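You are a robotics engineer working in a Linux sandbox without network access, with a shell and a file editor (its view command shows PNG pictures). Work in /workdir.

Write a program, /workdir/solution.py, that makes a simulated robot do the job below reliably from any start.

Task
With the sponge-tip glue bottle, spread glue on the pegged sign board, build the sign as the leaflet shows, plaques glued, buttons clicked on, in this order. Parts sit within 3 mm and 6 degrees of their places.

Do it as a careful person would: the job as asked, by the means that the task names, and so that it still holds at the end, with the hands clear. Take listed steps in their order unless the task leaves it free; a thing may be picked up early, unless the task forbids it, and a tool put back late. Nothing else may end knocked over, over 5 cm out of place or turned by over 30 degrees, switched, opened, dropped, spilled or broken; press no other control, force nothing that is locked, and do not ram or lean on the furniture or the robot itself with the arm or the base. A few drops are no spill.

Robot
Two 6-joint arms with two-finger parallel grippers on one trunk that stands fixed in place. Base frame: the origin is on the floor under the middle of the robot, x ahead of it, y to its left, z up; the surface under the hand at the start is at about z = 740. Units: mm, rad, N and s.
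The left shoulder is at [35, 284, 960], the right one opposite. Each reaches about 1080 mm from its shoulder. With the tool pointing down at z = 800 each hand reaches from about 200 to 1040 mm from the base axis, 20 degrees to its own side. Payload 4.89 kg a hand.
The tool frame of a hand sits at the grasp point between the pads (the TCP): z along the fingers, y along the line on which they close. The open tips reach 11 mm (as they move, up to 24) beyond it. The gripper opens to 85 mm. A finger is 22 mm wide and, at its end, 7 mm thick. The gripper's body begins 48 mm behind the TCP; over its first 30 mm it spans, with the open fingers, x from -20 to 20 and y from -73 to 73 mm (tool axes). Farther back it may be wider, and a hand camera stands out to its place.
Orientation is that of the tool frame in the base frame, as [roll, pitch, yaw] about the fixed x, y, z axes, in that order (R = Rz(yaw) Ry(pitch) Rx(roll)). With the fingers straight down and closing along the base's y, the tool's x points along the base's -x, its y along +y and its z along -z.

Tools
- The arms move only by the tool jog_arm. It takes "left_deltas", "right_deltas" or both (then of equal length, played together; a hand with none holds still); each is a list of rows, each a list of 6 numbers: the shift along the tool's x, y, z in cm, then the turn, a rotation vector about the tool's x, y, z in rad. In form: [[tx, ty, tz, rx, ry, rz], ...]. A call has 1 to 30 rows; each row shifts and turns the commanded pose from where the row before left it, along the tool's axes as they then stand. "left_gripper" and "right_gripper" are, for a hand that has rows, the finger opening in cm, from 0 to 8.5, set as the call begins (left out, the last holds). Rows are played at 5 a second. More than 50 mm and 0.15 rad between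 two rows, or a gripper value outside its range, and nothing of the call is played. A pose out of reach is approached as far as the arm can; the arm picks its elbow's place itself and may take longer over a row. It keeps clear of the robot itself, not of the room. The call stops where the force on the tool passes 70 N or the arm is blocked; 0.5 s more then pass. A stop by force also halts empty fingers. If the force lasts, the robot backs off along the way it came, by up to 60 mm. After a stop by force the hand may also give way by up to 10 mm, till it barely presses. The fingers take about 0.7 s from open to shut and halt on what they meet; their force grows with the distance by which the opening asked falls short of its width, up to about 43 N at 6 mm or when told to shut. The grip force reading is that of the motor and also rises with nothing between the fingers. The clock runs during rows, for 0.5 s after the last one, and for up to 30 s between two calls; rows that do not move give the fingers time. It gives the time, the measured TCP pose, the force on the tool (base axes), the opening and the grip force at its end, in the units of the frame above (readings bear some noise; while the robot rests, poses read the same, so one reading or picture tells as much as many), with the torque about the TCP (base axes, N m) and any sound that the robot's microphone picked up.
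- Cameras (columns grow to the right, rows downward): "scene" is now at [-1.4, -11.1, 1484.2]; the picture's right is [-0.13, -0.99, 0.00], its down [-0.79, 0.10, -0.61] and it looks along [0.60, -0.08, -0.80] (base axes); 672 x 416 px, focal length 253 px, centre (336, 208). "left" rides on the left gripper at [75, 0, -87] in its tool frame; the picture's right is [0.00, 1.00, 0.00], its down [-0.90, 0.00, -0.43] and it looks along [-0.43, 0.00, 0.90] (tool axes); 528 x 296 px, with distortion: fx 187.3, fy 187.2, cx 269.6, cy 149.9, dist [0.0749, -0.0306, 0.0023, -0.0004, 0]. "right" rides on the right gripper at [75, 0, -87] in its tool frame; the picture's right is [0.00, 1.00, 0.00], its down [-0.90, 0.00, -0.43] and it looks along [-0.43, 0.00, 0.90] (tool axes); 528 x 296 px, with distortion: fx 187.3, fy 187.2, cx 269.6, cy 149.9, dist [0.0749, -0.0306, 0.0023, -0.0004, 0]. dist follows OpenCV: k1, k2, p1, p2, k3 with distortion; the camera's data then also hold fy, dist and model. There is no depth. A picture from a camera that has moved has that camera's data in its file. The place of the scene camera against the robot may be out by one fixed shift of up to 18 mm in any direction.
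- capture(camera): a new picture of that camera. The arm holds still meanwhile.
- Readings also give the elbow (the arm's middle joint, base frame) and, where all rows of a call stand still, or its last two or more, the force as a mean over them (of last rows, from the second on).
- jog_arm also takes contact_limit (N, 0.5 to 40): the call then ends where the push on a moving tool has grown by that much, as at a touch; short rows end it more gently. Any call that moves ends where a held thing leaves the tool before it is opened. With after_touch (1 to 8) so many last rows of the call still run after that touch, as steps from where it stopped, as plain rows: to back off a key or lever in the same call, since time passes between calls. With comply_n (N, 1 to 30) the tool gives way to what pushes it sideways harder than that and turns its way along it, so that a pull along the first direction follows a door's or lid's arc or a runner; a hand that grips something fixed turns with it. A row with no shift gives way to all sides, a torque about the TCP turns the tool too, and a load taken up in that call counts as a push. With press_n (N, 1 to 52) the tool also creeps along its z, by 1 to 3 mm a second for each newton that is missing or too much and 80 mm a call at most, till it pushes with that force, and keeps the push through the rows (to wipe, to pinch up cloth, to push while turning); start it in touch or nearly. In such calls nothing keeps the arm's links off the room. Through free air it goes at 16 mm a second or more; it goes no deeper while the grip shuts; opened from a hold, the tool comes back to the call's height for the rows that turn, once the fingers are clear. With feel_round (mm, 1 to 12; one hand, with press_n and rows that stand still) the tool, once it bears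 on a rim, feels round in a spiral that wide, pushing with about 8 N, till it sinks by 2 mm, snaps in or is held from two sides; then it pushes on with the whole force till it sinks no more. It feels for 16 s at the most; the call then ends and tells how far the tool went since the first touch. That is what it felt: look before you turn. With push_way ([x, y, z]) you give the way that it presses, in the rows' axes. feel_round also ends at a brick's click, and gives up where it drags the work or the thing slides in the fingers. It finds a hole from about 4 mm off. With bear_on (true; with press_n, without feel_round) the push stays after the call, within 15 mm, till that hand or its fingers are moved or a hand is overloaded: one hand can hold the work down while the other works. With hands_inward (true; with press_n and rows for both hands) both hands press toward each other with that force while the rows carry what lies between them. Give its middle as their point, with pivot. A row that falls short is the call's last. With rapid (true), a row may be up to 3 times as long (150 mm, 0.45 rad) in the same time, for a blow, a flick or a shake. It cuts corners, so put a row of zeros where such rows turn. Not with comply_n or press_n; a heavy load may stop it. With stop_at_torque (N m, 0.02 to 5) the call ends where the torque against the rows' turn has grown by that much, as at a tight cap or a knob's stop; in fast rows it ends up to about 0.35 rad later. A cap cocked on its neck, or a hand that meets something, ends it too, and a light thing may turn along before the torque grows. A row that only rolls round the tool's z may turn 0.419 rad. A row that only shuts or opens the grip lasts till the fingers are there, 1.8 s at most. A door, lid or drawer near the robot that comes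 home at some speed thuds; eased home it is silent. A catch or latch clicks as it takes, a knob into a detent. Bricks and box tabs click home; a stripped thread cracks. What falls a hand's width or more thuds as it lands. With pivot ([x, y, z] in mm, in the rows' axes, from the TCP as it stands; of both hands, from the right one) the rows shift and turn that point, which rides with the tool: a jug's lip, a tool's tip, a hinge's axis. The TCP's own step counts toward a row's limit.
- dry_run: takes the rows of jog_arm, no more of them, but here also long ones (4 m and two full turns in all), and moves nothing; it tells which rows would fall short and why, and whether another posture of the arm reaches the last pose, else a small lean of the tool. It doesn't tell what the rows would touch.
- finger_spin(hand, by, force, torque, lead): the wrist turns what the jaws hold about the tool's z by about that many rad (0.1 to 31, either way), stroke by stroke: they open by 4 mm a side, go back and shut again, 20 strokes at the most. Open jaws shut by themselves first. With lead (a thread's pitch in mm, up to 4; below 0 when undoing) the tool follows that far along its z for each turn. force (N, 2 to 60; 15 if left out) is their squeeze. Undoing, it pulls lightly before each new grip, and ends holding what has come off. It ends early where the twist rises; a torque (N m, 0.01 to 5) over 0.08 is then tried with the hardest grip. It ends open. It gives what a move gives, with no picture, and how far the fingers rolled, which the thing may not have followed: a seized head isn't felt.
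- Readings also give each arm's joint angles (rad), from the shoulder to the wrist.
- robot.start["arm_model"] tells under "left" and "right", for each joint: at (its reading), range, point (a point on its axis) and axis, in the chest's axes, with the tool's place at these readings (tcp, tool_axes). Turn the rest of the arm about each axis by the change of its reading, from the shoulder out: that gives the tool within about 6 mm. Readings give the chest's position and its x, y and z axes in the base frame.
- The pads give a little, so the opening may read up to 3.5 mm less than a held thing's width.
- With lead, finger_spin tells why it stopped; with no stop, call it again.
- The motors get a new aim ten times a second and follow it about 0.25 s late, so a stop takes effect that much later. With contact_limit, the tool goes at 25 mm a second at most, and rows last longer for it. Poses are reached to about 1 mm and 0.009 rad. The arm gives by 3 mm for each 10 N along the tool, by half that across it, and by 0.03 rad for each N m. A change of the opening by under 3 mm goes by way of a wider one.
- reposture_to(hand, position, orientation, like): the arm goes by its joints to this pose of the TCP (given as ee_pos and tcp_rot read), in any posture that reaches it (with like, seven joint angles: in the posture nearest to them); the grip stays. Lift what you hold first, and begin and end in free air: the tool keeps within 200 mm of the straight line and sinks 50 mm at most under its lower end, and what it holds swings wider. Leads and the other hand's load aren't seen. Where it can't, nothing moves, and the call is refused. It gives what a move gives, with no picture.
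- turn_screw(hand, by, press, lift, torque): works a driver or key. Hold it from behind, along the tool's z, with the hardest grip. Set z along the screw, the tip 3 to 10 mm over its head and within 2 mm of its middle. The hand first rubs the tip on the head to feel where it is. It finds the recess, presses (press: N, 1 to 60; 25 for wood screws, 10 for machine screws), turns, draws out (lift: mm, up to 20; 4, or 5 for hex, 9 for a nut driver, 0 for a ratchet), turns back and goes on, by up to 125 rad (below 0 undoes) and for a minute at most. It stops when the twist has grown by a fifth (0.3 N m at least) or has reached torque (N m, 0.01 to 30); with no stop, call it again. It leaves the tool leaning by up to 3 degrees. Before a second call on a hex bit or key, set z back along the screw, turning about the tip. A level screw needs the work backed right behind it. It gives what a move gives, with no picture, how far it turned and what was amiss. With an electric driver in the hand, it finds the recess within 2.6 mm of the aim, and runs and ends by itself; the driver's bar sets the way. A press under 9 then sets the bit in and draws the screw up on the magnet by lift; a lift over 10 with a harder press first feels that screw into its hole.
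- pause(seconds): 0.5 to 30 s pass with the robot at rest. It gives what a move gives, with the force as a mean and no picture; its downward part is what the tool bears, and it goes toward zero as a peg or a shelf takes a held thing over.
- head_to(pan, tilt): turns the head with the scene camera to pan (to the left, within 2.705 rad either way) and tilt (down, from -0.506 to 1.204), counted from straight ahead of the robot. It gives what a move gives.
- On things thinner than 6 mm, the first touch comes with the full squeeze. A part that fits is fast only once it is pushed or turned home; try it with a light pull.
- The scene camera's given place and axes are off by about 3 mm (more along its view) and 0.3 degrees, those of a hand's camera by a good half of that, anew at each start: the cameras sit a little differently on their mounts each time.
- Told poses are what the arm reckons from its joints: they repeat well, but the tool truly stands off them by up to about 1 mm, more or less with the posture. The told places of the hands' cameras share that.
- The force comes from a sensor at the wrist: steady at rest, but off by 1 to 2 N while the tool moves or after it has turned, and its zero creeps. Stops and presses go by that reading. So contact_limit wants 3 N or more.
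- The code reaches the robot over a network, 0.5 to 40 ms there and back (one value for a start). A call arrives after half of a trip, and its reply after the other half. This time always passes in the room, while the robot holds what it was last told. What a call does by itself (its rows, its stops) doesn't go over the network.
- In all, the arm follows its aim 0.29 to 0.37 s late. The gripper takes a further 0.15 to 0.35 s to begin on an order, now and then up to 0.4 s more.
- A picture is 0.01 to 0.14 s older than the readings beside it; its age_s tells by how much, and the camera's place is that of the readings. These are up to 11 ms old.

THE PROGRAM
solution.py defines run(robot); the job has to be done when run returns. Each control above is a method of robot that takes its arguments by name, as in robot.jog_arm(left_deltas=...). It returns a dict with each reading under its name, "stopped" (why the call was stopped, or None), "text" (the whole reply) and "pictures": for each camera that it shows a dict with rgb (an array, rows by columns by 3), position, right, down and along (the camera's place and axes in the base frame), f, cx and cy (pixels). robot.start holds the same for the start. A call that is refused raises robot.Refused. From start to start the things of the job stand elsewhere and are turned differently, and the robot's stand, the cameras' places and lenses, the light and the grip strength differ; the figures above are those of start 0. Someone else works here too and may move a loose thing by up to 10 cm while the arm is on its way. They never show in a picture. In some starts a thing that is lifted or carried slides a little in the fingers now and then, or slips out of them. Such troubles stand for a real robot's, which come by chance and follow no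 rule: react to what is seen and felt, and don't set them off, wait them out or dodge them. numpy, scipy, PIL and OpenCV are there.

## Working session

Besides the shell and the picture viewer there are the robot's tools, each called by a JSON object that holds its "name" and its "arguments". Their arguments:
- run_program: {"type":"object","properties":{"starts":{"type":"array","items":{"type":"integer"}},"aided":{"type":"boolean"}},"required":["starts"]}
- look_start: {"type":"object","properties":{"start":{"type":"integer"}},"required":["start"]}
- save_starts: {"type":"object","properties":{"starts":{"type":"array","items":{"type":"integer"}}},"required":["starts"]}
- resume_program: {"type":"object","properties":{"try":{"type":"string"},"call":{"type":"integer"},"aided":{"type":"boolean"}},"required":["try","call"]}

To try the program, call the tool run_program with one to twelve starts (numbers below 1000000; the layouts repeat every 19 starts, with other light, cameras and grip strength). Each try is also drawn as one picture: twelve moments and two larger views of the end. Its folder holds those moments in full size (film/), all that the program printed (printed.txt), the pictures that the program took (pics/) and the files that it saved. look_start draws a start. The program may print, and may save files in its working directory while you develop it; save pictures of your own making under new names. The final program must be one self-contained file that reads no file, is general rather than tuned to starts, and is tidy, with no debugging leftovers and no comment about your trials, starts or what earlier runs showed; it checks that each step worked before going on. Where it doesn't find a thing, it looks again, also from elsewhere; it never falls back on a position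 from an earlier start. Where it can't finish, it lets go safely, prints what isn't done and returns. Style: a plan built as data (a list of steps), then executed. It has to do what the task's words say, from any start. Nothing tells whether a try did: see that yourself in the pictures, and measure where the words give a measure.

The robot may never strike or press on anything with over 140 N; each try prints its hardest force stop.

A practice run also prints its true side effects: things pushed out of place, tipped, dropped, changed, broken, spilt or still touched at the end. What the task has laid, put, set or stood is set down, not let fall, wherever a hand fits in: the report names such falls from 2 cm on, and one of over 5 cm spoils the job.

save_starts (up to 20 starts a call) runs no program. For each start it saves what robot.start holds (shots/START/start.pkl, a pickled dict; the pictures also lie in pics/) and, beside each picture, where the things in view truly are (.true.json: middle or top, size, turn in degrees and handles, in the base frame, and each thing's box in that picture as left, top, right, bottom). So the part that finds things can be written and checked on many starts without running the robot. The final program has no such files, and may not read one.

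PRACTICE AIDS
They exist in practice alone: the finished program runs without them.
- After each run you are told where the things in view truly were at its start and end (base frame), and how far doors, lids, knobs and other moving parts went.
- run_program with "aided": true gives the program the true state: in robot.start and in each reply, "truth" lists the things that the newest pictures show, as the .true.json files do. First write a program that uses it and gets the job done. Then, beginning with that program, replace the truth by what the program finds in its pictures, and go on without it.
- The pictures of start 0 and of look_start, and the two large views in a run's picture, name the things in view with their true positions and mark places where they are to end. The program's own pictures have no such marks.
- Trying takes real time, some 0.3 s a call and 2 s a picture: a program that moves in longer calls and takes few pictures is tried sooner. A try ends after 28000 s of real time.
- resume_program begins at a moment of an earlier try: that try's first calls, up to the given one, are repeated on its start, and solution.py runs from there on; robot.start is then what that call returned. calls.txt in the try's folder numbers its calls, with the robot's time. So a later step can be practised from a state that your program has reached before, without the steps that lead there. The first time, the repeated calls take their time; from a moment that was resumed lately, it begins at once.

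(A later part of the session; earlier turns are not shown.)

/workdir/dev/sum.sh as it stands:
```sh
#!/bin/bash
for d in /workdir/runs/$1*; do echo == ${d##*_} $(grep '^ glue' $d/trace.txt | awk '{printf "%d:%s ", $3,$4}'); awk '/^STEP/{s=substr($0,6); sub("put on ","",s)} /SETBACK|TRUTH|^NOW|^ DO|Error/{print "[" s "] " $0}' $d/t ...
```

{"name": "run_program", "arguments": {"starts": [4,5,8,11,13,16,17,18], "aided": true}}

```text
start 4: the program ran to its end; ended at 900 s after 577 calls; force stops 0; side effects: none; picture: runs/019_start4/film.png
truly, at the start (base frame, mm): sponge-tip glue bottle middle [253.0, -174.0, 789.0], turned -99.0 degrees; pegged sign board middle [422.0, 15.0, 761.0], turned -93.0 degrees; gingham plaque middle [545.0, 447.0, 747.0], turned -172.0 degrees; drilled red h letter middle [463.0, 334.0, 752.0], turned -161.0 degrees; drilled red o letter middle [497.0, 151.0, 752.0], turned 74.0 degrees; gingham plaque middle [360.0, 430.0, 749.0], turned -12.0 degrees; drilled green h letter middle [367.0, 253.0, 752.0], turned 119.0 degrees; drilled green o letter middle [404.0, 159.0, 752.0], turned 155.0 degrees; gingham plaque middle [321.0, 329.0, 750.0], turned -1.0 degrees; drilled red h letter middle [607.0, 354.0, 749.0], turned 96.0 degrees; drilled red o letter middle [276.0, 150.0, 749.0], turned -89.0 degrees; long frame rail middle [446.0, -305.0, 756.0], turned -90.0 degrees; short frame rail middle [417.0, -226.0, 756.0], turned 171.0 degrees; gold snowflake middle [541.0, -142.0, 751.0], turned -43.0 degrees; long frame rail middle [486.0, -377.0, 756.0], turned -106.0 degrees; short frame rail middle [677.0, -258.0, 750.0], turned 172.0 degrees
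truly, at the end (base frame, mm): sponge-tip glue bottle middle [253.0, -174.0, 789.0], turned -99.0 degrees; pegged sign board middle [418.0, 18.0, 761.0], turned -93.0 degrees; gingham plaque middle [324.0, 23.0, 758.0], turned 87.0 degrees; drilled red h letter middle [513.0, 39.0, 768.0], turned 87.0 degrees; drilled red o letter middle [510.0, -14.0, 768.0], turned 87.0 degrees; gingham plaque middle [418.0, 17.0, 758.0], turned -93.0 degrees; drilled green h letter middle [420.0, 45.0, 769.0], turned 87.0 degrees; drilled green o letter middle [416.0, -9.0, 768.0], turned 86.0 degrees; gingham plaque middle [511.0, 13.0, 758.0], turned 87.0 degrees; drilled red h letter middle [326.0, 50.0, 768.0], turned -93.0 degrees; drilled red o letter middle [322.0, -4.0, 768.0], turned -94.0 degrees; long frame rail middle [446.0, -305.0, 756.0], turned -90.0 degrees; short frame rail middle [565.0, 10.0, 764.0], turned -93.0 degrees; gold snowflake middle [465.0, 15.0, 759.0], turned -33.0 degrees; long frame rail middle [486.0, -377.0, 756.0], turned -106.0 degrees; short frame rail middle [546.0, -128.0, 754.0], turned -159.0 degrees
too many setbacks the fingers missed the short rail
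setbacks 5

start 5: the program ran to its end; ended at 1111 s after 737 calls; force stops 0; side effects: none; picture: runs/019_start5/film.png
truly, at the start (base frame, mm): sponge-tip glue bottle middle [479.0, -189.0, 795.0], turned 123.0 degrees; pegged sign board middle [541.0, -40.0, 761.0], turned -90.0 degrees; gingham plaque middle [557.0, 115.0, 750.0], turned -8.0 degrees; drilled red h letter middle [431.0, 75.0, 751.0], turned 90.0 degrees; drilled red o letter middle [602.0, 220.0, 752.0], turned -180.0 degrees; gingham plaque middle [603.0, 382.0, 749.0], turned -143.0 degrees; drilled green h letter middle [465.0, 206.0, 752.0], turned 115.0 degrees; drilled green o letter middle [796.0, 237.0, 746.0], turned 141.0 degrees; gingham plaque middle [426.0, 328.0, 750.0], turned 148.0 degrees; drilled red h letter middle [748.0, 336.0, 746.0], turned -65.0 degrees; drilled red o letter middle [664.0, 115.0, 752.0], turned 39.0 degrees; long frame rail middle [546.0, -355.0, 756.0], turned -90.0 degrees; short frame rail middle [486.0, -514.0, 750.0], turned 93.0 degrees; gold snowflake middle [398.0, -161.0, 751.0], turned 65.0 degrees; long frame rail middle [546.0, -405.0, 756.0], turned -90.0 degrees; short frame rail middle [688.0, -310.0, 756.0], turned -10.0 degrees
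truly, at the end (base frame, mm): sponge-tip glue bottle middle [464.0, -233.0, 795.0], turned 119.0 degrees; pegged sign board middle [541.0, -39.0, 761.0], turned -90.0 degrees; gingham plaque middle [541.0, -39.0, 758.0], turned -90.0 degrees; drilled red h letter middle [634.0, -12.0, 768.0], turned 90.0 degrees; drilled red o letter middle [634.0, -66.0, 768.0], turned 90.0 degrees; gingham plaque middle [447.0, -40.0, 758.0], turned 90.0 degrees; drilled green h letter middle [541.0, -12.0, 768.0], turned 90.0 degrees; drilled green o letter middle [541.0, -66.0, 768.0], turned 90.0 degrees; gingham plaque middle [635.0, -39.0, 758.0], turned 90.0 degrees; drilled red h letter middle [446.0, -12.0, 768.0], turned -90.0 degrees; drilled red o letter middle [447.0, -66.0, 768.0], turned 89.0 degrees; long frame rail middle [541.0, 33.0, 764.0], turned -90.0 degrees; short frame rail middle [688.0, -39.0, 764.0], turned -90.0 degrees; gold snowflake middle [588.0, -39.0, 759.0], turned 30.0 degrees; long frame rail middle [541.0, -111.0, 764.0], turned -90.0 degrees; short frame rail middle [394.0, -39.0, 764.0], turned 90.0 degrees
The sign is built.
setbacks 2

start 8: the program ran to its end; ended at 1219 s after 771 calls; force stops 1, the hardest at 70 N; side effects: sign right is still touched; picture: runs/019_start8/film.png
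truly, at the start (base frame, mm): sponge-tip glue bottle middle [659.0, -254.0, 795.0], turned 101.0 degrees; pegged sign board middle [469.0, -32.0, 761.0], turned -87.0 degrees; gingham plaque middle [510.0, 396.0, 748.0], turned 19.0 degrees; drilled red h letter middle [319.0, 155.0, 749.0], turned 54.0 degrees; drilled red o letter middle [441.0, 178.0, 752.0], turned 24.0 degrees; gingham plaque middle [675.0, 323.0, 744.0], turned -92.0 degrees; drilled green h letter middle [469.0, 102.0, 752.0], turned 131.0 degrees; drilled green o letter middle [467.0, 272.0, 752.0], turned -90.0 degrees; gingham plaque middle [365.0, 361.0, 750.0], turned -45.0 degrees; drilled red h letter middle [587.0, 273.0, 752.0], turned -70.0 degrees; drilled red o letter middle [658.0, 195.0, 749.0], turned -161.0 degrees; long frame rail middle [496.0, -355.0, 756.0], turned -90.0 degrees; short frame rail middle [470.0, -274.0, 756.0], turned 39.0 degrees; gold snowflake middle [386.0, -157.0, 750.0], turned 49.0 degrees; long frame rail middle [496.0, -405.0, 756.0], turned -90.0 degrees; short frame rail middle [416.0, -494.0, 750.0], turned 169.0 degrees
truly, at the end (base frame, mm): sponge-tip glue bottle middle [632.0, -253.0, 795.0], turned 101.0 degrees; pegged sign board middle [469.0, -32.0, 761.0], turned -87.0 degrees; gingham plaque middle [376.0, -37.0, 758.0], turned -87.0 degrees; drilled red h letter middle [374.0, -10.0, 768.0], turned 93.0 degrees; drilled red o letter middle [564.0, -54.0, 768.0], turned -87.0 degrees; gingham plaque middle [469.0, -32.0, 758.0], turned 93.0 degrees; drilled green h letter middle [468.0, -5.0, 769.0], turned 93.0 degrees; drilled green o letter middle [470.0, -59.0, 768.0], turned -88.0 degrees; gingham plaque middle [563.0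, -27.0, 758.0], turned -87.0 degrees; drilled red h letter middle [562.0, 0.0, 768.0], turned -87.0 degrees; drilled red o letter middle [376.0, -64.0, 768.0], turned 93.0 degrees; long frame rail middle [465.0, 40.0, 764.0], turned -87.0 degrees; short frame rail middle [322.0, -39.0, 764.0], turned 93.0 degrees; gold snowflake middle [422.0, -35.0, 759.0], turned -27.0 degrees; long frame rail middle [473.0, -104.0, 764.0], turned -87.0 degrees; short frame rail middle [616.0, -24.0, 764.0], turned -87.0 degrees
too many setbacks the fingers met something beside the button
setbacks 5

start 11: the program ran to its end; ended at 874 s after 562 calls; force stops 0; side effects: none; picture: runs/019_start11/film.png
truly, at the start (base frame, mm): sponge-tip glue bottle middle [453.0, -171.0, 795.0], turned -178.0 degrees; pegged sign board middle [634.0, -52.0, 761.0], turned -92.0 degrees; gingham plaque middle [728.0, 320.0, 750.0], turned -106.0 degrees; drilled red h letter middle [662.0, 189.0, 752.0], turned 165.0 degrees; drilled red o letter middle [420.0, 252.0, 749.0], turned 109.0 degrees; gingham plaque middle [585.0, 302.0, 750.0], turned -90.0 degrees; drilled green h letter middle [591.0, 189.0, 752.0], turned -86.0 degrees; drilled green o letter middle [465.0, 130.0, 752.0], turned 166.0 degrees; gingham plaque middle [492.0, 297.0, 750.0], turned -86.0 degrees; drilled red h letter middle [753.0, 173.0, 750.0], turned -95.0 degrees; drilled red o letter middle [680.0, 95.0, 752.0], turned 29.0 degrees; long frame rail middle [596.0, -355.0, 756.0], turned -90.0 degrees; short frame rail middle [488.0, -523.0, 750.0], turned 70.0 degrees; gold snowflake middle [521.0, -292.0, 751.0], turned 75.0 degrees; long frame rail middle [596.0, -405.0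, 756.0], turned -90.0 degrees; short frame rail middle [678.0, -305.0, 756.0], turned 0.0 degrees
truly, at the end (base frame, mm): sponge-tip glue bottle middle [576.0, -196.0, 795.0], turned 152.0 degrees; pegged sign board middle [634.0, -52.0, 761.0], turned -92.0 degrees; gingham plaque middle [541.0, -48.0, 758.0], turned 88.0 degrees; drilled red h letter middle [729.0, -28.0, 768.0], turned 88.0 degrees; drilled red o letter middle [539.0, -76.0, 768.0], turned 88.0 degrees; gingham plaque middle [728.0, -55.0, 758.0], turned 88.0 degrees; drilled green h letter middle [635.0, -25.0, 768.0], turned -92.0 degrees; drilled green o letter middle [633.0, -79.0, 768.0], turned 88.0 degrees; gingham plaque middle [634.0, -52.0, 758.0], turned -92.0 degrees; drilled red h letter middle [541.0, -21.0, 768.0], turned -91.0 degrees; drilled red o letter middle [727.0, -82.0, 768.0], turned 88.0 degrees; long frame rail middle [637.0, 20.0, 764.0], turned -92.0 degrees; short frame rail middle [781.0, -57.0, 764.0], turned -92.0 degrees; gold snowflake middle [681.0, -54.0, 759.0], turned 88.0 degrees; long frame rail middle [632.0, -124.0, 764.0], turned -92.0 degrees; short frame rail middle [487.0, -46.0, 764.0], turned 88.0 degrees
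The sign is built.
setbacks 0

start 13: the program ran to its end; ended at 1085 s after 697 calls; force stops 0; side effects: sign long1 is still touched; picture: runs/019_start13/film.png
truly, at the start (base frame, mm): sponge-tip glue bottle middle [459.0, -208.0, 795.0], turned 104.0 degrees; pegged sign board middle [425.0, 8.0, 761.0], turned -87.0 degrees; gingham plaque middle [548.0, 406.0, 750.0], turned -102.0 degrees; drilled red h letter middle [281.0, 207.0, 750.0], turned 160.0 degrees; drilled red o letter middle [567.0, 296.0, 752.0], turned -84.0 degrees; gingham plaque middle [452.0, 380.0, 750.0], turned -101.0 degrees; drilled green h letter middle [264.0, 386.0, 746.0], turned -165.0 degrees; drilled green o letter middle [376.0, 233.0, 752.0], turned -4.0 degrees; gingham plaque middle [353.0, 345.0, 750.0], turned -90.0 degrees; drilled red h letter middle [606.0, 183.0, 750.0], turned -102.0 degrees; drilled red o letter middle [499.0, 161.0, 752.0], turned 21.0 degrees; long frame rail middle [446.0, -305.0, 756.0], turned -90.0 degrees; short frame rail middle [318.0, -235.0, 756.0], turned -176.0 degrees; gold snowflake middle [525.0, -370.0, 751.0], turned -126.0 degrees; long frame rail middle [472.0, -487.0, 750.0], turned 87.0 degrees; short frame rail middle [591.0, -263.0, 756.0], turned 169.0 degrees
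truly, at the end (base frame, mm): sponge-tip glue bottle middle [458.0, -208.0, 795.0], turned 104.0 degrees; pegged sign board middle [425.0, 6.0, 761.0], turned -87.0 degrees; gingham plaque middle [425.0, 7.0, 758.0], turned 93.0 degrees; drilled red h letter middle [330.0, 28.0, 768.0], turned 93.0 degrees; drilled red o letter middle [333.0, -26.0, 768.0], turned -87.0 degrees; gingham plaque middle [519.0, 12.0, 758.0], turned 93.0 degrees; drilled green h letter middle [424.0, 34.0, 769.0], turned -87.0 degrees; drilled green o letter middle [426.0, -21.0, 768.0], turned -87.0 degrees; gingham plaque middle [332.0, 1.0, 758.0], turned -87.0 degrees; drilled red h letter middle [517.0, 39.0, 768.0], turned 93.0 degrees; drilled red o letter middle [520.0, -16.0, 768.0], turned -87.0 degrees; long frame rail middle [422.0, 78.0, 764.0], turned -87.0 degrees; short frame rail middle [572.0, 15.0, 764.0], turned 93.0 degrees; gold snowflake middle [472.0, 9.0, 759.0], turned -87.0 degrees; long frame rail middle [446.0, -64.0, 779.0], turned 93.0 degrees; short frame rail middle [278.0, -1.0, 764.0], turned -87.0 degrees
too many setbacks the long rail doesn't go home
setbacks 5

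start 16: the program ran to its end; ended at 888 s after 598 calls; force stops 0; side effects: none; picture: runs/019_start16/film.png
truly, at the start (base frame, mm): sponge-tip glue bottle middle [600.0, -395.0, 789.0], turned -76.0 degrees; pegged sign board middle [691.0, 60.0, 761.0], turned -90.0 degrees; gingham plaque middle [848.0, 482.0, 748.0], turned -28.0 degrees; drilled red h letter middle [812.0, 212.0, 752.0], turned 174.0 degrees; drilled red o letter middle [620.0, 280.0, 752.0], turned -1.0 degrees; gingham plaque middle [691.0, 403.0, 750.0], turned -93.0 degrees; drilled green h letter middle [764.0, 301.0, 752.0], turned -82.0 degrees; drilled green o letter middle [560.0, 219.0, 752.0], turned 180.0 degrees; gingham plaque middle [597.0, 403.0, 750.0], turned -89.0 degrees; drilled red h letter middle [523.0, 298.0, 749.0], turned -114.0 degrees; drilled red o letter middle [924.0, 363.0, 746.0], turned -131.0 degrees; long frame rail middle [696.0, -255.0, 756.0], turned -90.0 degrees; short frame rail middle [566.0, -130.0, 756.0], turned 158.0 degrees; gold snowflake middle [696.0, 209.0, 751.0], turned -76.0 degrees; long frame rail middle [696.0, -305.0, 756.0], turned -90.0 degrees; short frame rail middle [783.0, -162.0, 756.0], turned 136.0 degrees
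truly, at the end (base frame, mm): sponge-tip glue bottle middle [599.0, -395.0, 789.0], turned -76.0 degrees; pegged sign board middle [690.0, 60.0, 761.0], turned -90.0 degrees; gingham plaque middle [597.0, 60.0, 758.0], turned -90.0 degrees; drilled red h letter middle [597.0, 87.0, 768.0], turned 90.0 degrees; drilled red o letter middle [785.0, 33.0, 768.0], turned -90.0 degrees; gingham plaque middle [691.0, 60.0, 758.0], turned 90.0 degrees; drilled green h letter middle [691.0, 87.0, 768.0], turned -90.0 degrees; drilled green o letter middle [691.0, 33.0, 768.0], turned 90.0 degrees; gingham plaque middle [785.0, 60.0, 758.0], turned 90.0 degrees; drilled red h letter middle [785.0, 87.0, 768.0], turned 90.0 degrees; drilled red o letter middle [597.0, 34.0, 768.0], turned 90.0 degrees; long frame rail middle [691.0, -12.0, 764.0], turned -90.0 degrees; short frame rail middle [837.0, 60.0, 764.0], turned 90.0 degrees; gold snowflake middle [738.0, 60.0, 759.0], turned -90.0 degrees; long frame rail middle [691.0, 132.0, 764.0], turned -90.0 degrees; short frame rail middle [544.0, 60.0, 764.0], turned -90.0 degrees
The sign is built.
setbacks 0

start 17: the program ran to its end; ended at 1179 s after 731 calls; force stops 0; side effects: none; picture: runs/019_start17/film.png
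truly, at the start (base frame, mm): sponge-tip glue bottle middle [288.0, -182.0, 795.0], turned 140.0 degrees; pegged sign board middle [385.0, -45.0, 761.0], turned -90.0 degrees; gingham plaque middle [526.0, 361.0, 750.0], turned -58.0 degrees; drilled red h letter middle [322.0, 374.0, 751.0], turned 179.0 degrees; drilled red o letter middle [512.0, 197.0, 752.0], turned -172.0 degrees; gingham plaque middle [345.0, 287.0, 750.0], turned 1.0 degrees; drilled green h letter middle [313.0, 111.0, 752.0], turned 118.0 degrees; drilled green o letter middle [260.0, 199.0, 752.0], turned -103.0 degrees; gingham plaque middle [232.0, 351.0, 748.0], turned 75.0 degrees; drilled red h letter middle [491.0, 83.0, 752.0], turned -99.0 degrees; drilled red o letter middle [407.0, 90.0, 752.0], turned 124.0 degrees; long frame rail middle [396.0, -355.0, 756.0], turned -90.0 degrees; short frame rail middle [314.0, -305.0, 756.0], turned 0.0 degrees; gold snowflake middle [531.0, -154.0, 749.0], turned 5.0 degrees; long frame rail middle [421.0, -406.0, 756.0], turned 97.0 degrees; short frame rail middle [539.0, -323.0, 756.0], turned 1.0 degrees
truly, at the end (base frame, mm): sponge-tip glue bottle middle [287.0, -183.0, 795.0], turned 142.0 degrees; pegged sign board middle [385.0, -45.0, 761.0], turned -91.0 degrees; gingham plaque middle [385.0, -45.0, 758.0], turned -91.0 degrees; drilled red h letter middle [291.0, -17.0, 768.0], turned -90.0 degrees; drilled red o letter middle [479.0, -73.0, 768.0], turned 89.0 degrees; gingham plaque middle [479.0, -46.0, 758.0], turned 89.0 degrees; drilled green h letter middle [385.0, -18.0, 768.0], turned 89.0 degrees; drilled green o letter middle [384.0, -72.0, 768.0], turned -91.0 degrees; gingham plaque middle [290.0,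 -44.0, 758.0], turned 90.0 degrees; drilled red h letter middle [479.0, -19.0, 768.0], turned -91.0 degrees; drilled red o letter middle [291.0, -71.0, 768.0], turned 90.0 degrees; long frame rail middle [384.0, -117.0, 764.0], turned -91.0 degrees; short frame rail middle [532.0, -46.0, 764.0], turned -90.0 degrees; gold snowflake middle [431.0, -45.0, 759.0], turned -90.0 degrees; long frame rail middle [386.0, 27.0, 764.0], turned -91.0 degrees; short frame rail middle [238.0, -43.0, 764.0], turned 89.0 degrees
too many setbacks a pose is out of reach
setbacks 5

start 18: the program ran to its end; ended at 1045 s after 679 calls; force stops 0; side effects: sign long0 is still touched; picture: runs/019_start18/film.png
truly, at the start (base frame, mm): sponge-tip glue bottle middle [340.0, -235.0, 795.0], turned -144.0 degrees; pegged sign board middle [491.0, -40.0, 761.0], turned -90.0 degrees; gingham plaque middle [596.0, 364.0, 750.0], turned 127.0 degrees; drilled red h letter middle [313.0, 239.0, 746.0], turned -4.0 degrees; drilled red o letter middle [608.0, 196.0, 752.0], turned 60.0 degrees; gingham plaque middle [491.0, 303.0, 750.0], turned -93.0 degrees; drilled green h letter middle [706.0, 266.0, 746.0], turned 128.0 degrees; drilled green o letter middle [495.0, 183.0, 752.0], turned -112.0 degrees; gingham plaque middle [397.0, 303.0, 750.0], turned -89.0 degrees; drilled red h letter middle [617.0, 106.0, 752.0], turned 169.0 degrees; drilled red o letter middle [477.0, 84.0, 752.0], turned 7.0 degrees; long frame rail middle [496.0, -355.0, 756.0], turned -90.0 degrees; short frame rail middle [493.0, -278.0, 756.0], turned 9.0 degrees; gold snowflake middle [325.0, -310.0, 749.0], turned -128.0 degrees; long frame rail middle [595.0, -507.0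, 750.0], turned 83.0 degrees; short frame rail middle [642.0, -296.0, 756.0], turned -13.0 degrees
truly, at the end (base frame, mm): sponge-tip glue bottle middle [370.0, -265.0, 795.0], turned -143.0 degrees; pegged sign board middle [491.0, -39.0, 761.0], turned -90.0 degrees; gingham plaque middle [397.0, -40.0, 758.0], turned 90.0 degrees; drilled red h letter middle [397.0, -13.0, 768.0], turned 90.0 degrees; drilled red o letter middle [584.0, -66.0, 768.0], turned -90.0 degrees; gingham plaque middle [491.0, -40.0, 758.0], turned 90.0 degrees; drilled green h letter middle [491.0, -12.0, 768.0], turned 90.0 degrees; drilled green o letter middle [491.0, -67.0, 768.0], turned 90.0 degrees; gingham plaque middle [585.0, -39.0, 758.0], turned -90.0 degrees; drilled red h letter middle [585.0, -12.0, 768.0], turned 90.0 degrees; drilled red o letter middle [397.0, -67.0, 768.0], turned -90.0 degrees; long frame rail middle [490.0, 31.0, 780.0], turned -90.0 degrees; short frame rail middle [638.0, -39.0, 764.0], turned 90.0 degrees; gold snowflake middle [444.0, -40.0, 759.0], turned 30.0 degrees; long frame rail middle [595.0, -507.0, 750.0], turned 83.0 degrees; short frame rail middle [344.0, -40.0, 764.0], turned 90.0 degrees
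too many setbacks the long rail doesn't go home
setbacks 5
```

```bash
cd /workdir; dev/sum.sh 019
```

```text
== start11 115:1.00 73:1.00 21:1.00 -21:1.00 -73:1.00 -115:1.00
== start13 115:1.00 73:1.00 21:1.00 -21:1.00 -73:1.00 -115:1.00
[long rail 2 of 2]  DO tamp
[long rail 2 of 2] SETBACK the long rail doesnt go home view 117 [0.76 0.66 0.66] [execute, execute, mount, tamp]
[long rail 2 of 2]  DO tamp
[long rail 2 of 2] SETBACK the long rail doesnt go home view 127 [0.86 0.88 0.95] [execute, execute, mount, tamp]
[long rail 2 of 2]  DO tamp
[long rail 2 of 2] SETBACK the long rail doesnt go home view 137 [0.65 0.76 0.61] [execute, execute, mount, tamp]
[long rail 2 of 2]  DO find_again
[long rail 2 of 2] TRUTH surprise 154 long frame rail [429. -64. 764.] 94.00 0
[long rail 2 of 2] TRUTH surprise 155 long frame rail [415. -65. 802.] -86.00 4
[long rail 2 of 2] TRUTH surprise 156 long frame rail [415. -66. 806.] -87.00 3
[long rail 2 of 2]  DO tamp
[long rail 2 of 2] SETBACK the long rail doesnt go home view 156 [0.37 0.67 0.67] [execute, execute, mount, tamp]
[long rail 2 of 2] TRUTH surprise 157 long frame rail [413. -64. 779.] -86.00 6
[long rail 2 of 2] TRUTH surprise 170 long frame rail [446. -64. 808.] 93.00 1
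[long rail 2 of 2]  DO tamp
[long rail 2 of 2] SETBACK the long rail doesnt go home view 170 [0.45 0.67 0.68] [execute, execute, mount, tamp]
== start16 115:1.00 73:1.00 21:1.00 -21:1.00 -73:1.00 -115:1.00
== start17 115:1.00 73:1.00 21:1.00 -21:1.00 -73:1.00 -115:1.00
[plaque 3 of 3]  DO drag_out
[plaque 3 of 3]  DO find_again
[plaque 3 of 3]  DO drag_out
[plaque 3 of 3]  DO find_again
[plaque 3 of 3] TRUTH surprise 54 drilled red h letter [327. 373. 751.] -175.00 12
[plaque 3 of 3] TRUTH surprise 54 gingham plaque [265. 298. 750.] 79.00 0
[red O 3 of 3]  DO tamp
[long rail 2 of 2]  DO tamp
[long rail 2 of 2] SETBACK the long rail doesnt go home view 122 [0.78 0.51 0.51] [execute, execute, mount, tamp]
[long rail 2 of 2]  DO tamp
[button 4 of 4] SETBACK the fingers met something beside the button view 151 [1.   1.   0.22] [mount, fetch, take, pick_up, close_on]
[button 4 of 4] SETBACK the fingers met something beside the button view 164 [0.99 0.98 0.28] [mount, fetch, take, pick_up, close_on]
[button 4 of 4] SETBACK the fingers met something beside the button view 177 [1.   0.99 0.2 ] [mount, fetch, take, pick_up, close_on]
[button 4 of 4]  DO drag_out
[button 4 of 4]  DO find_again
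[button 4 of 4]  DO drag_out
[button 4 of 4]  DO find_again
[button 4 of 4] SETBACK a pose is out of reach view 195 [0.67 0.65 0.44] [pick_up, travel, follow, _play2, play]
== start18 115:1.00 73:1.00 21:0.95 -21:1.00 -73:1.00 -115:1.00
[green O 2 of 3] TRUTH surprise 89 drilled green o letter [439. 147. 752.] -118.00 0
[green O 2 of 3]  DO find_again
[red O 3 of 3]  DO tamp
[long rail 1 of 2]  DO tamp
[long rail 1 of 2] SETBACK the long rail doesnt go home view 117 [0.75 0.64 0.64] [execute, execute, mount, tamp]
[long rail 1 of 2]  DO tamp
[long rail 1 of 2] SETBACK the long rail doesnt go home view 127 [0.41 0.3  0.47] [execute, execute, mount, tamp]
[long rail 1 of 2]  DO tamp
[long rail 1 of 2] SETBACK the long rail doesnt go home view 147 [0.39 0.6  0.46] [execute, execute, mount, tamp]
[long rail 1 of 2]  DO tamp
[long rail 1 of 2] SETBACK the long rail doesnt go home view 157 [0.45 0.42 0.75] [execute, execute, mount, tamp]
[long rail 1 of 2]  DO tamp
[long rail 1 of 2] SETBACK the long rail doesnt go home view 177 [0.83 0.5  0.47] [execute, execute, mount, tamp]
== start4 115:1.00 73:1.00 21:1.00 -21:1.00 -73:1.00 -115:1.00
[green O 2 of 3]  DO tamp
[green O 2 of 3] TRUTH surprise 91 pegged sign board [418.  18. 761.] -93.00 0
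[green O 2 of 3] TRUTH surprise 91 gingham plaque [324.  23. 758.] 87.00 0
[green O 2 of 3] TRUTH surprise 91 drilled red o letter [510. -14. 768.] 87.00 0
[green O 2 of 3] TRUTH surprise 91 gingham plaque [418.  17. 758.] -93.00 0
[green O 2 of 3] TRUTH surprise 91 drilled green h letter [420.  45. 769.] 87.00 0
[green O 2 of 3] TRUTH surprise 91 drilled green o letter [416.  -9. 768.] 86.00 0
[green O 2 of 3] TRUTH surprise 91 gingham plaque [511.  13. 758.] 87.00 0
[green O 2 of 3] TRUTH surprise 91 drilled red h letter [326.  50. 768.] -93.00 0
[green O 2 of 3] TRUTH surprise 91 gold snowflake [465.  15. 759.] -33.00 0
[short rail 2 of 2] SETBACK stopped in row 10 (right hand): the held thing left the tool view 104 [0.9  0.91 0.89] [thread, travel, follow, _play2, play]
[short rail 2 of 2] TRUTH surprise 105 short frame rail [ 545. -125.  754.] -161.00 90
[short rail 2 of 2] SETBACK the fingers missed the short rail view 117 [0.37 0.28 0.5 ] [mount, fetch, take, pick_up, close_on]
[short rail 2 of 2] SETBACK the fingers missed the short rail view 130 [0.43 0.38 0.49] [mount, fetch, take, pick_up, close_on]
[short rail 2 of 2] SETBACK the fingers missed the short rail view 143 [0.45 0.39 0.34] [mount, fetch, take, pick_up, close_on]
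[short rail 2 of 2] SETBACK the fingers missed the short rail view 156 [0.4  0.32 0.48] [mount, fetch, take, pick_up, close_on]
== start5 115:1.00 73:1.00 21:1.00 -21:1.00 -73:1.00 -115:1.00
[red O 3 of 3]  DO tamp
[button 3 of 4] SETBACK the fingers missed the button view 128 [0.9  0.9  0.42] [mount, fetch, take, pick_up, close_on]
[button 4 of 4]  DO drag_out
[button 4 of 4]  DO find_again
[button 4 of 4] TRUTH surprise 145 sponge-tip glue bottle [ 464. -233.  795.] 119.00 0
[button 4 of 4]  DO drag_out
[button 4 of 4]  DO find_again
[button 4 of 4]  DO drag_out
[button 4 of 4]  DO find_again
[button 4 of 4] SETBACK the button cant be picked up view 158 [0.79 0.63 0.78] [execute, execute, mount, fetch, take]
[button 4 of 4]  DO tip_over
[button 4 of 4]  DO find_again
[button 4 of 4]  DO tip_over
[button 4 of 4]  DO find_again
== start8 115:1.00 73:1.00 21:1.00 -21:1.00 -73:1.00 -115:1.00
[button 4 of 4]  DO tamp
[button 4 of 4] SETBACK stopped in row 3 (right hand): the force on the tool passed its limit at 70 N (the readings are from after the stop) view 137 [0.63 0.45 0.48] [pr
[button 4 of 4] SETBACK the fingers met something beside the button view 153 [0.87 0.86 0.82] [mount, fetch, take, pick_up, close_on]
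[button 4 of 4] SETBACK the fingers met something beside the button view 169 [0.89 0.9  0.63] [mount, fetch, take, pick_up, close_on]
[button 4 of 4] SETBACK the fingers met something beside the button view 182 [0.84 0.83 0.68] [mount, fetch, take, pick_up, close_on]
[button 4 of 4] SETBACK the fingers met something beside the button view 195 [0.88 0.88 0.52] [mount, fetch, take, pick_up, close_on]
```

```bash
cd /workdir; ls; wc -l src/*.py; cat build.sh; cat dev/sum.sh
```

```text
build.sh
dev
pics
runs
shots
solution.py
src
start0
v
  106 src/00_head.py
  153 src/10_shapes.py
   51 src/20_gripper.py
  212 src/30_view.py
  178 src/40_kinds.py
  148 src/50_search.py
  127 src/60_arm.py
  223 src/70_table.py
  283 src/80_hands.py
  384 src/90_job.py
 1865 total
#!/bin/bash
# build.sh [extra dev files]
cd /workdir; cat src/[0-9]*.py "$@" > solution.py; python3 -m pyflakes solution.py 2>/dev/null; python3 -c "import solution"
#!/bin/bash
for d in /workdir/runs/$1*; do echo == ${d##*_} $(grep '^ glue' $d/trace.txt | awk '{printf "%d:%s ", $3,$4}'); awk '/^STEP/{s=substr($0,6); sub("put on ","",s)} /SETBACK|TRUTH|^NOW|^ DO|Error/{print "[" s "] " $0}' $d/trace.txt | sed -e 's/; the commanded pose is now the measured one//' -e "s/'//g" | cut -c1-${2:-170}; done
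```

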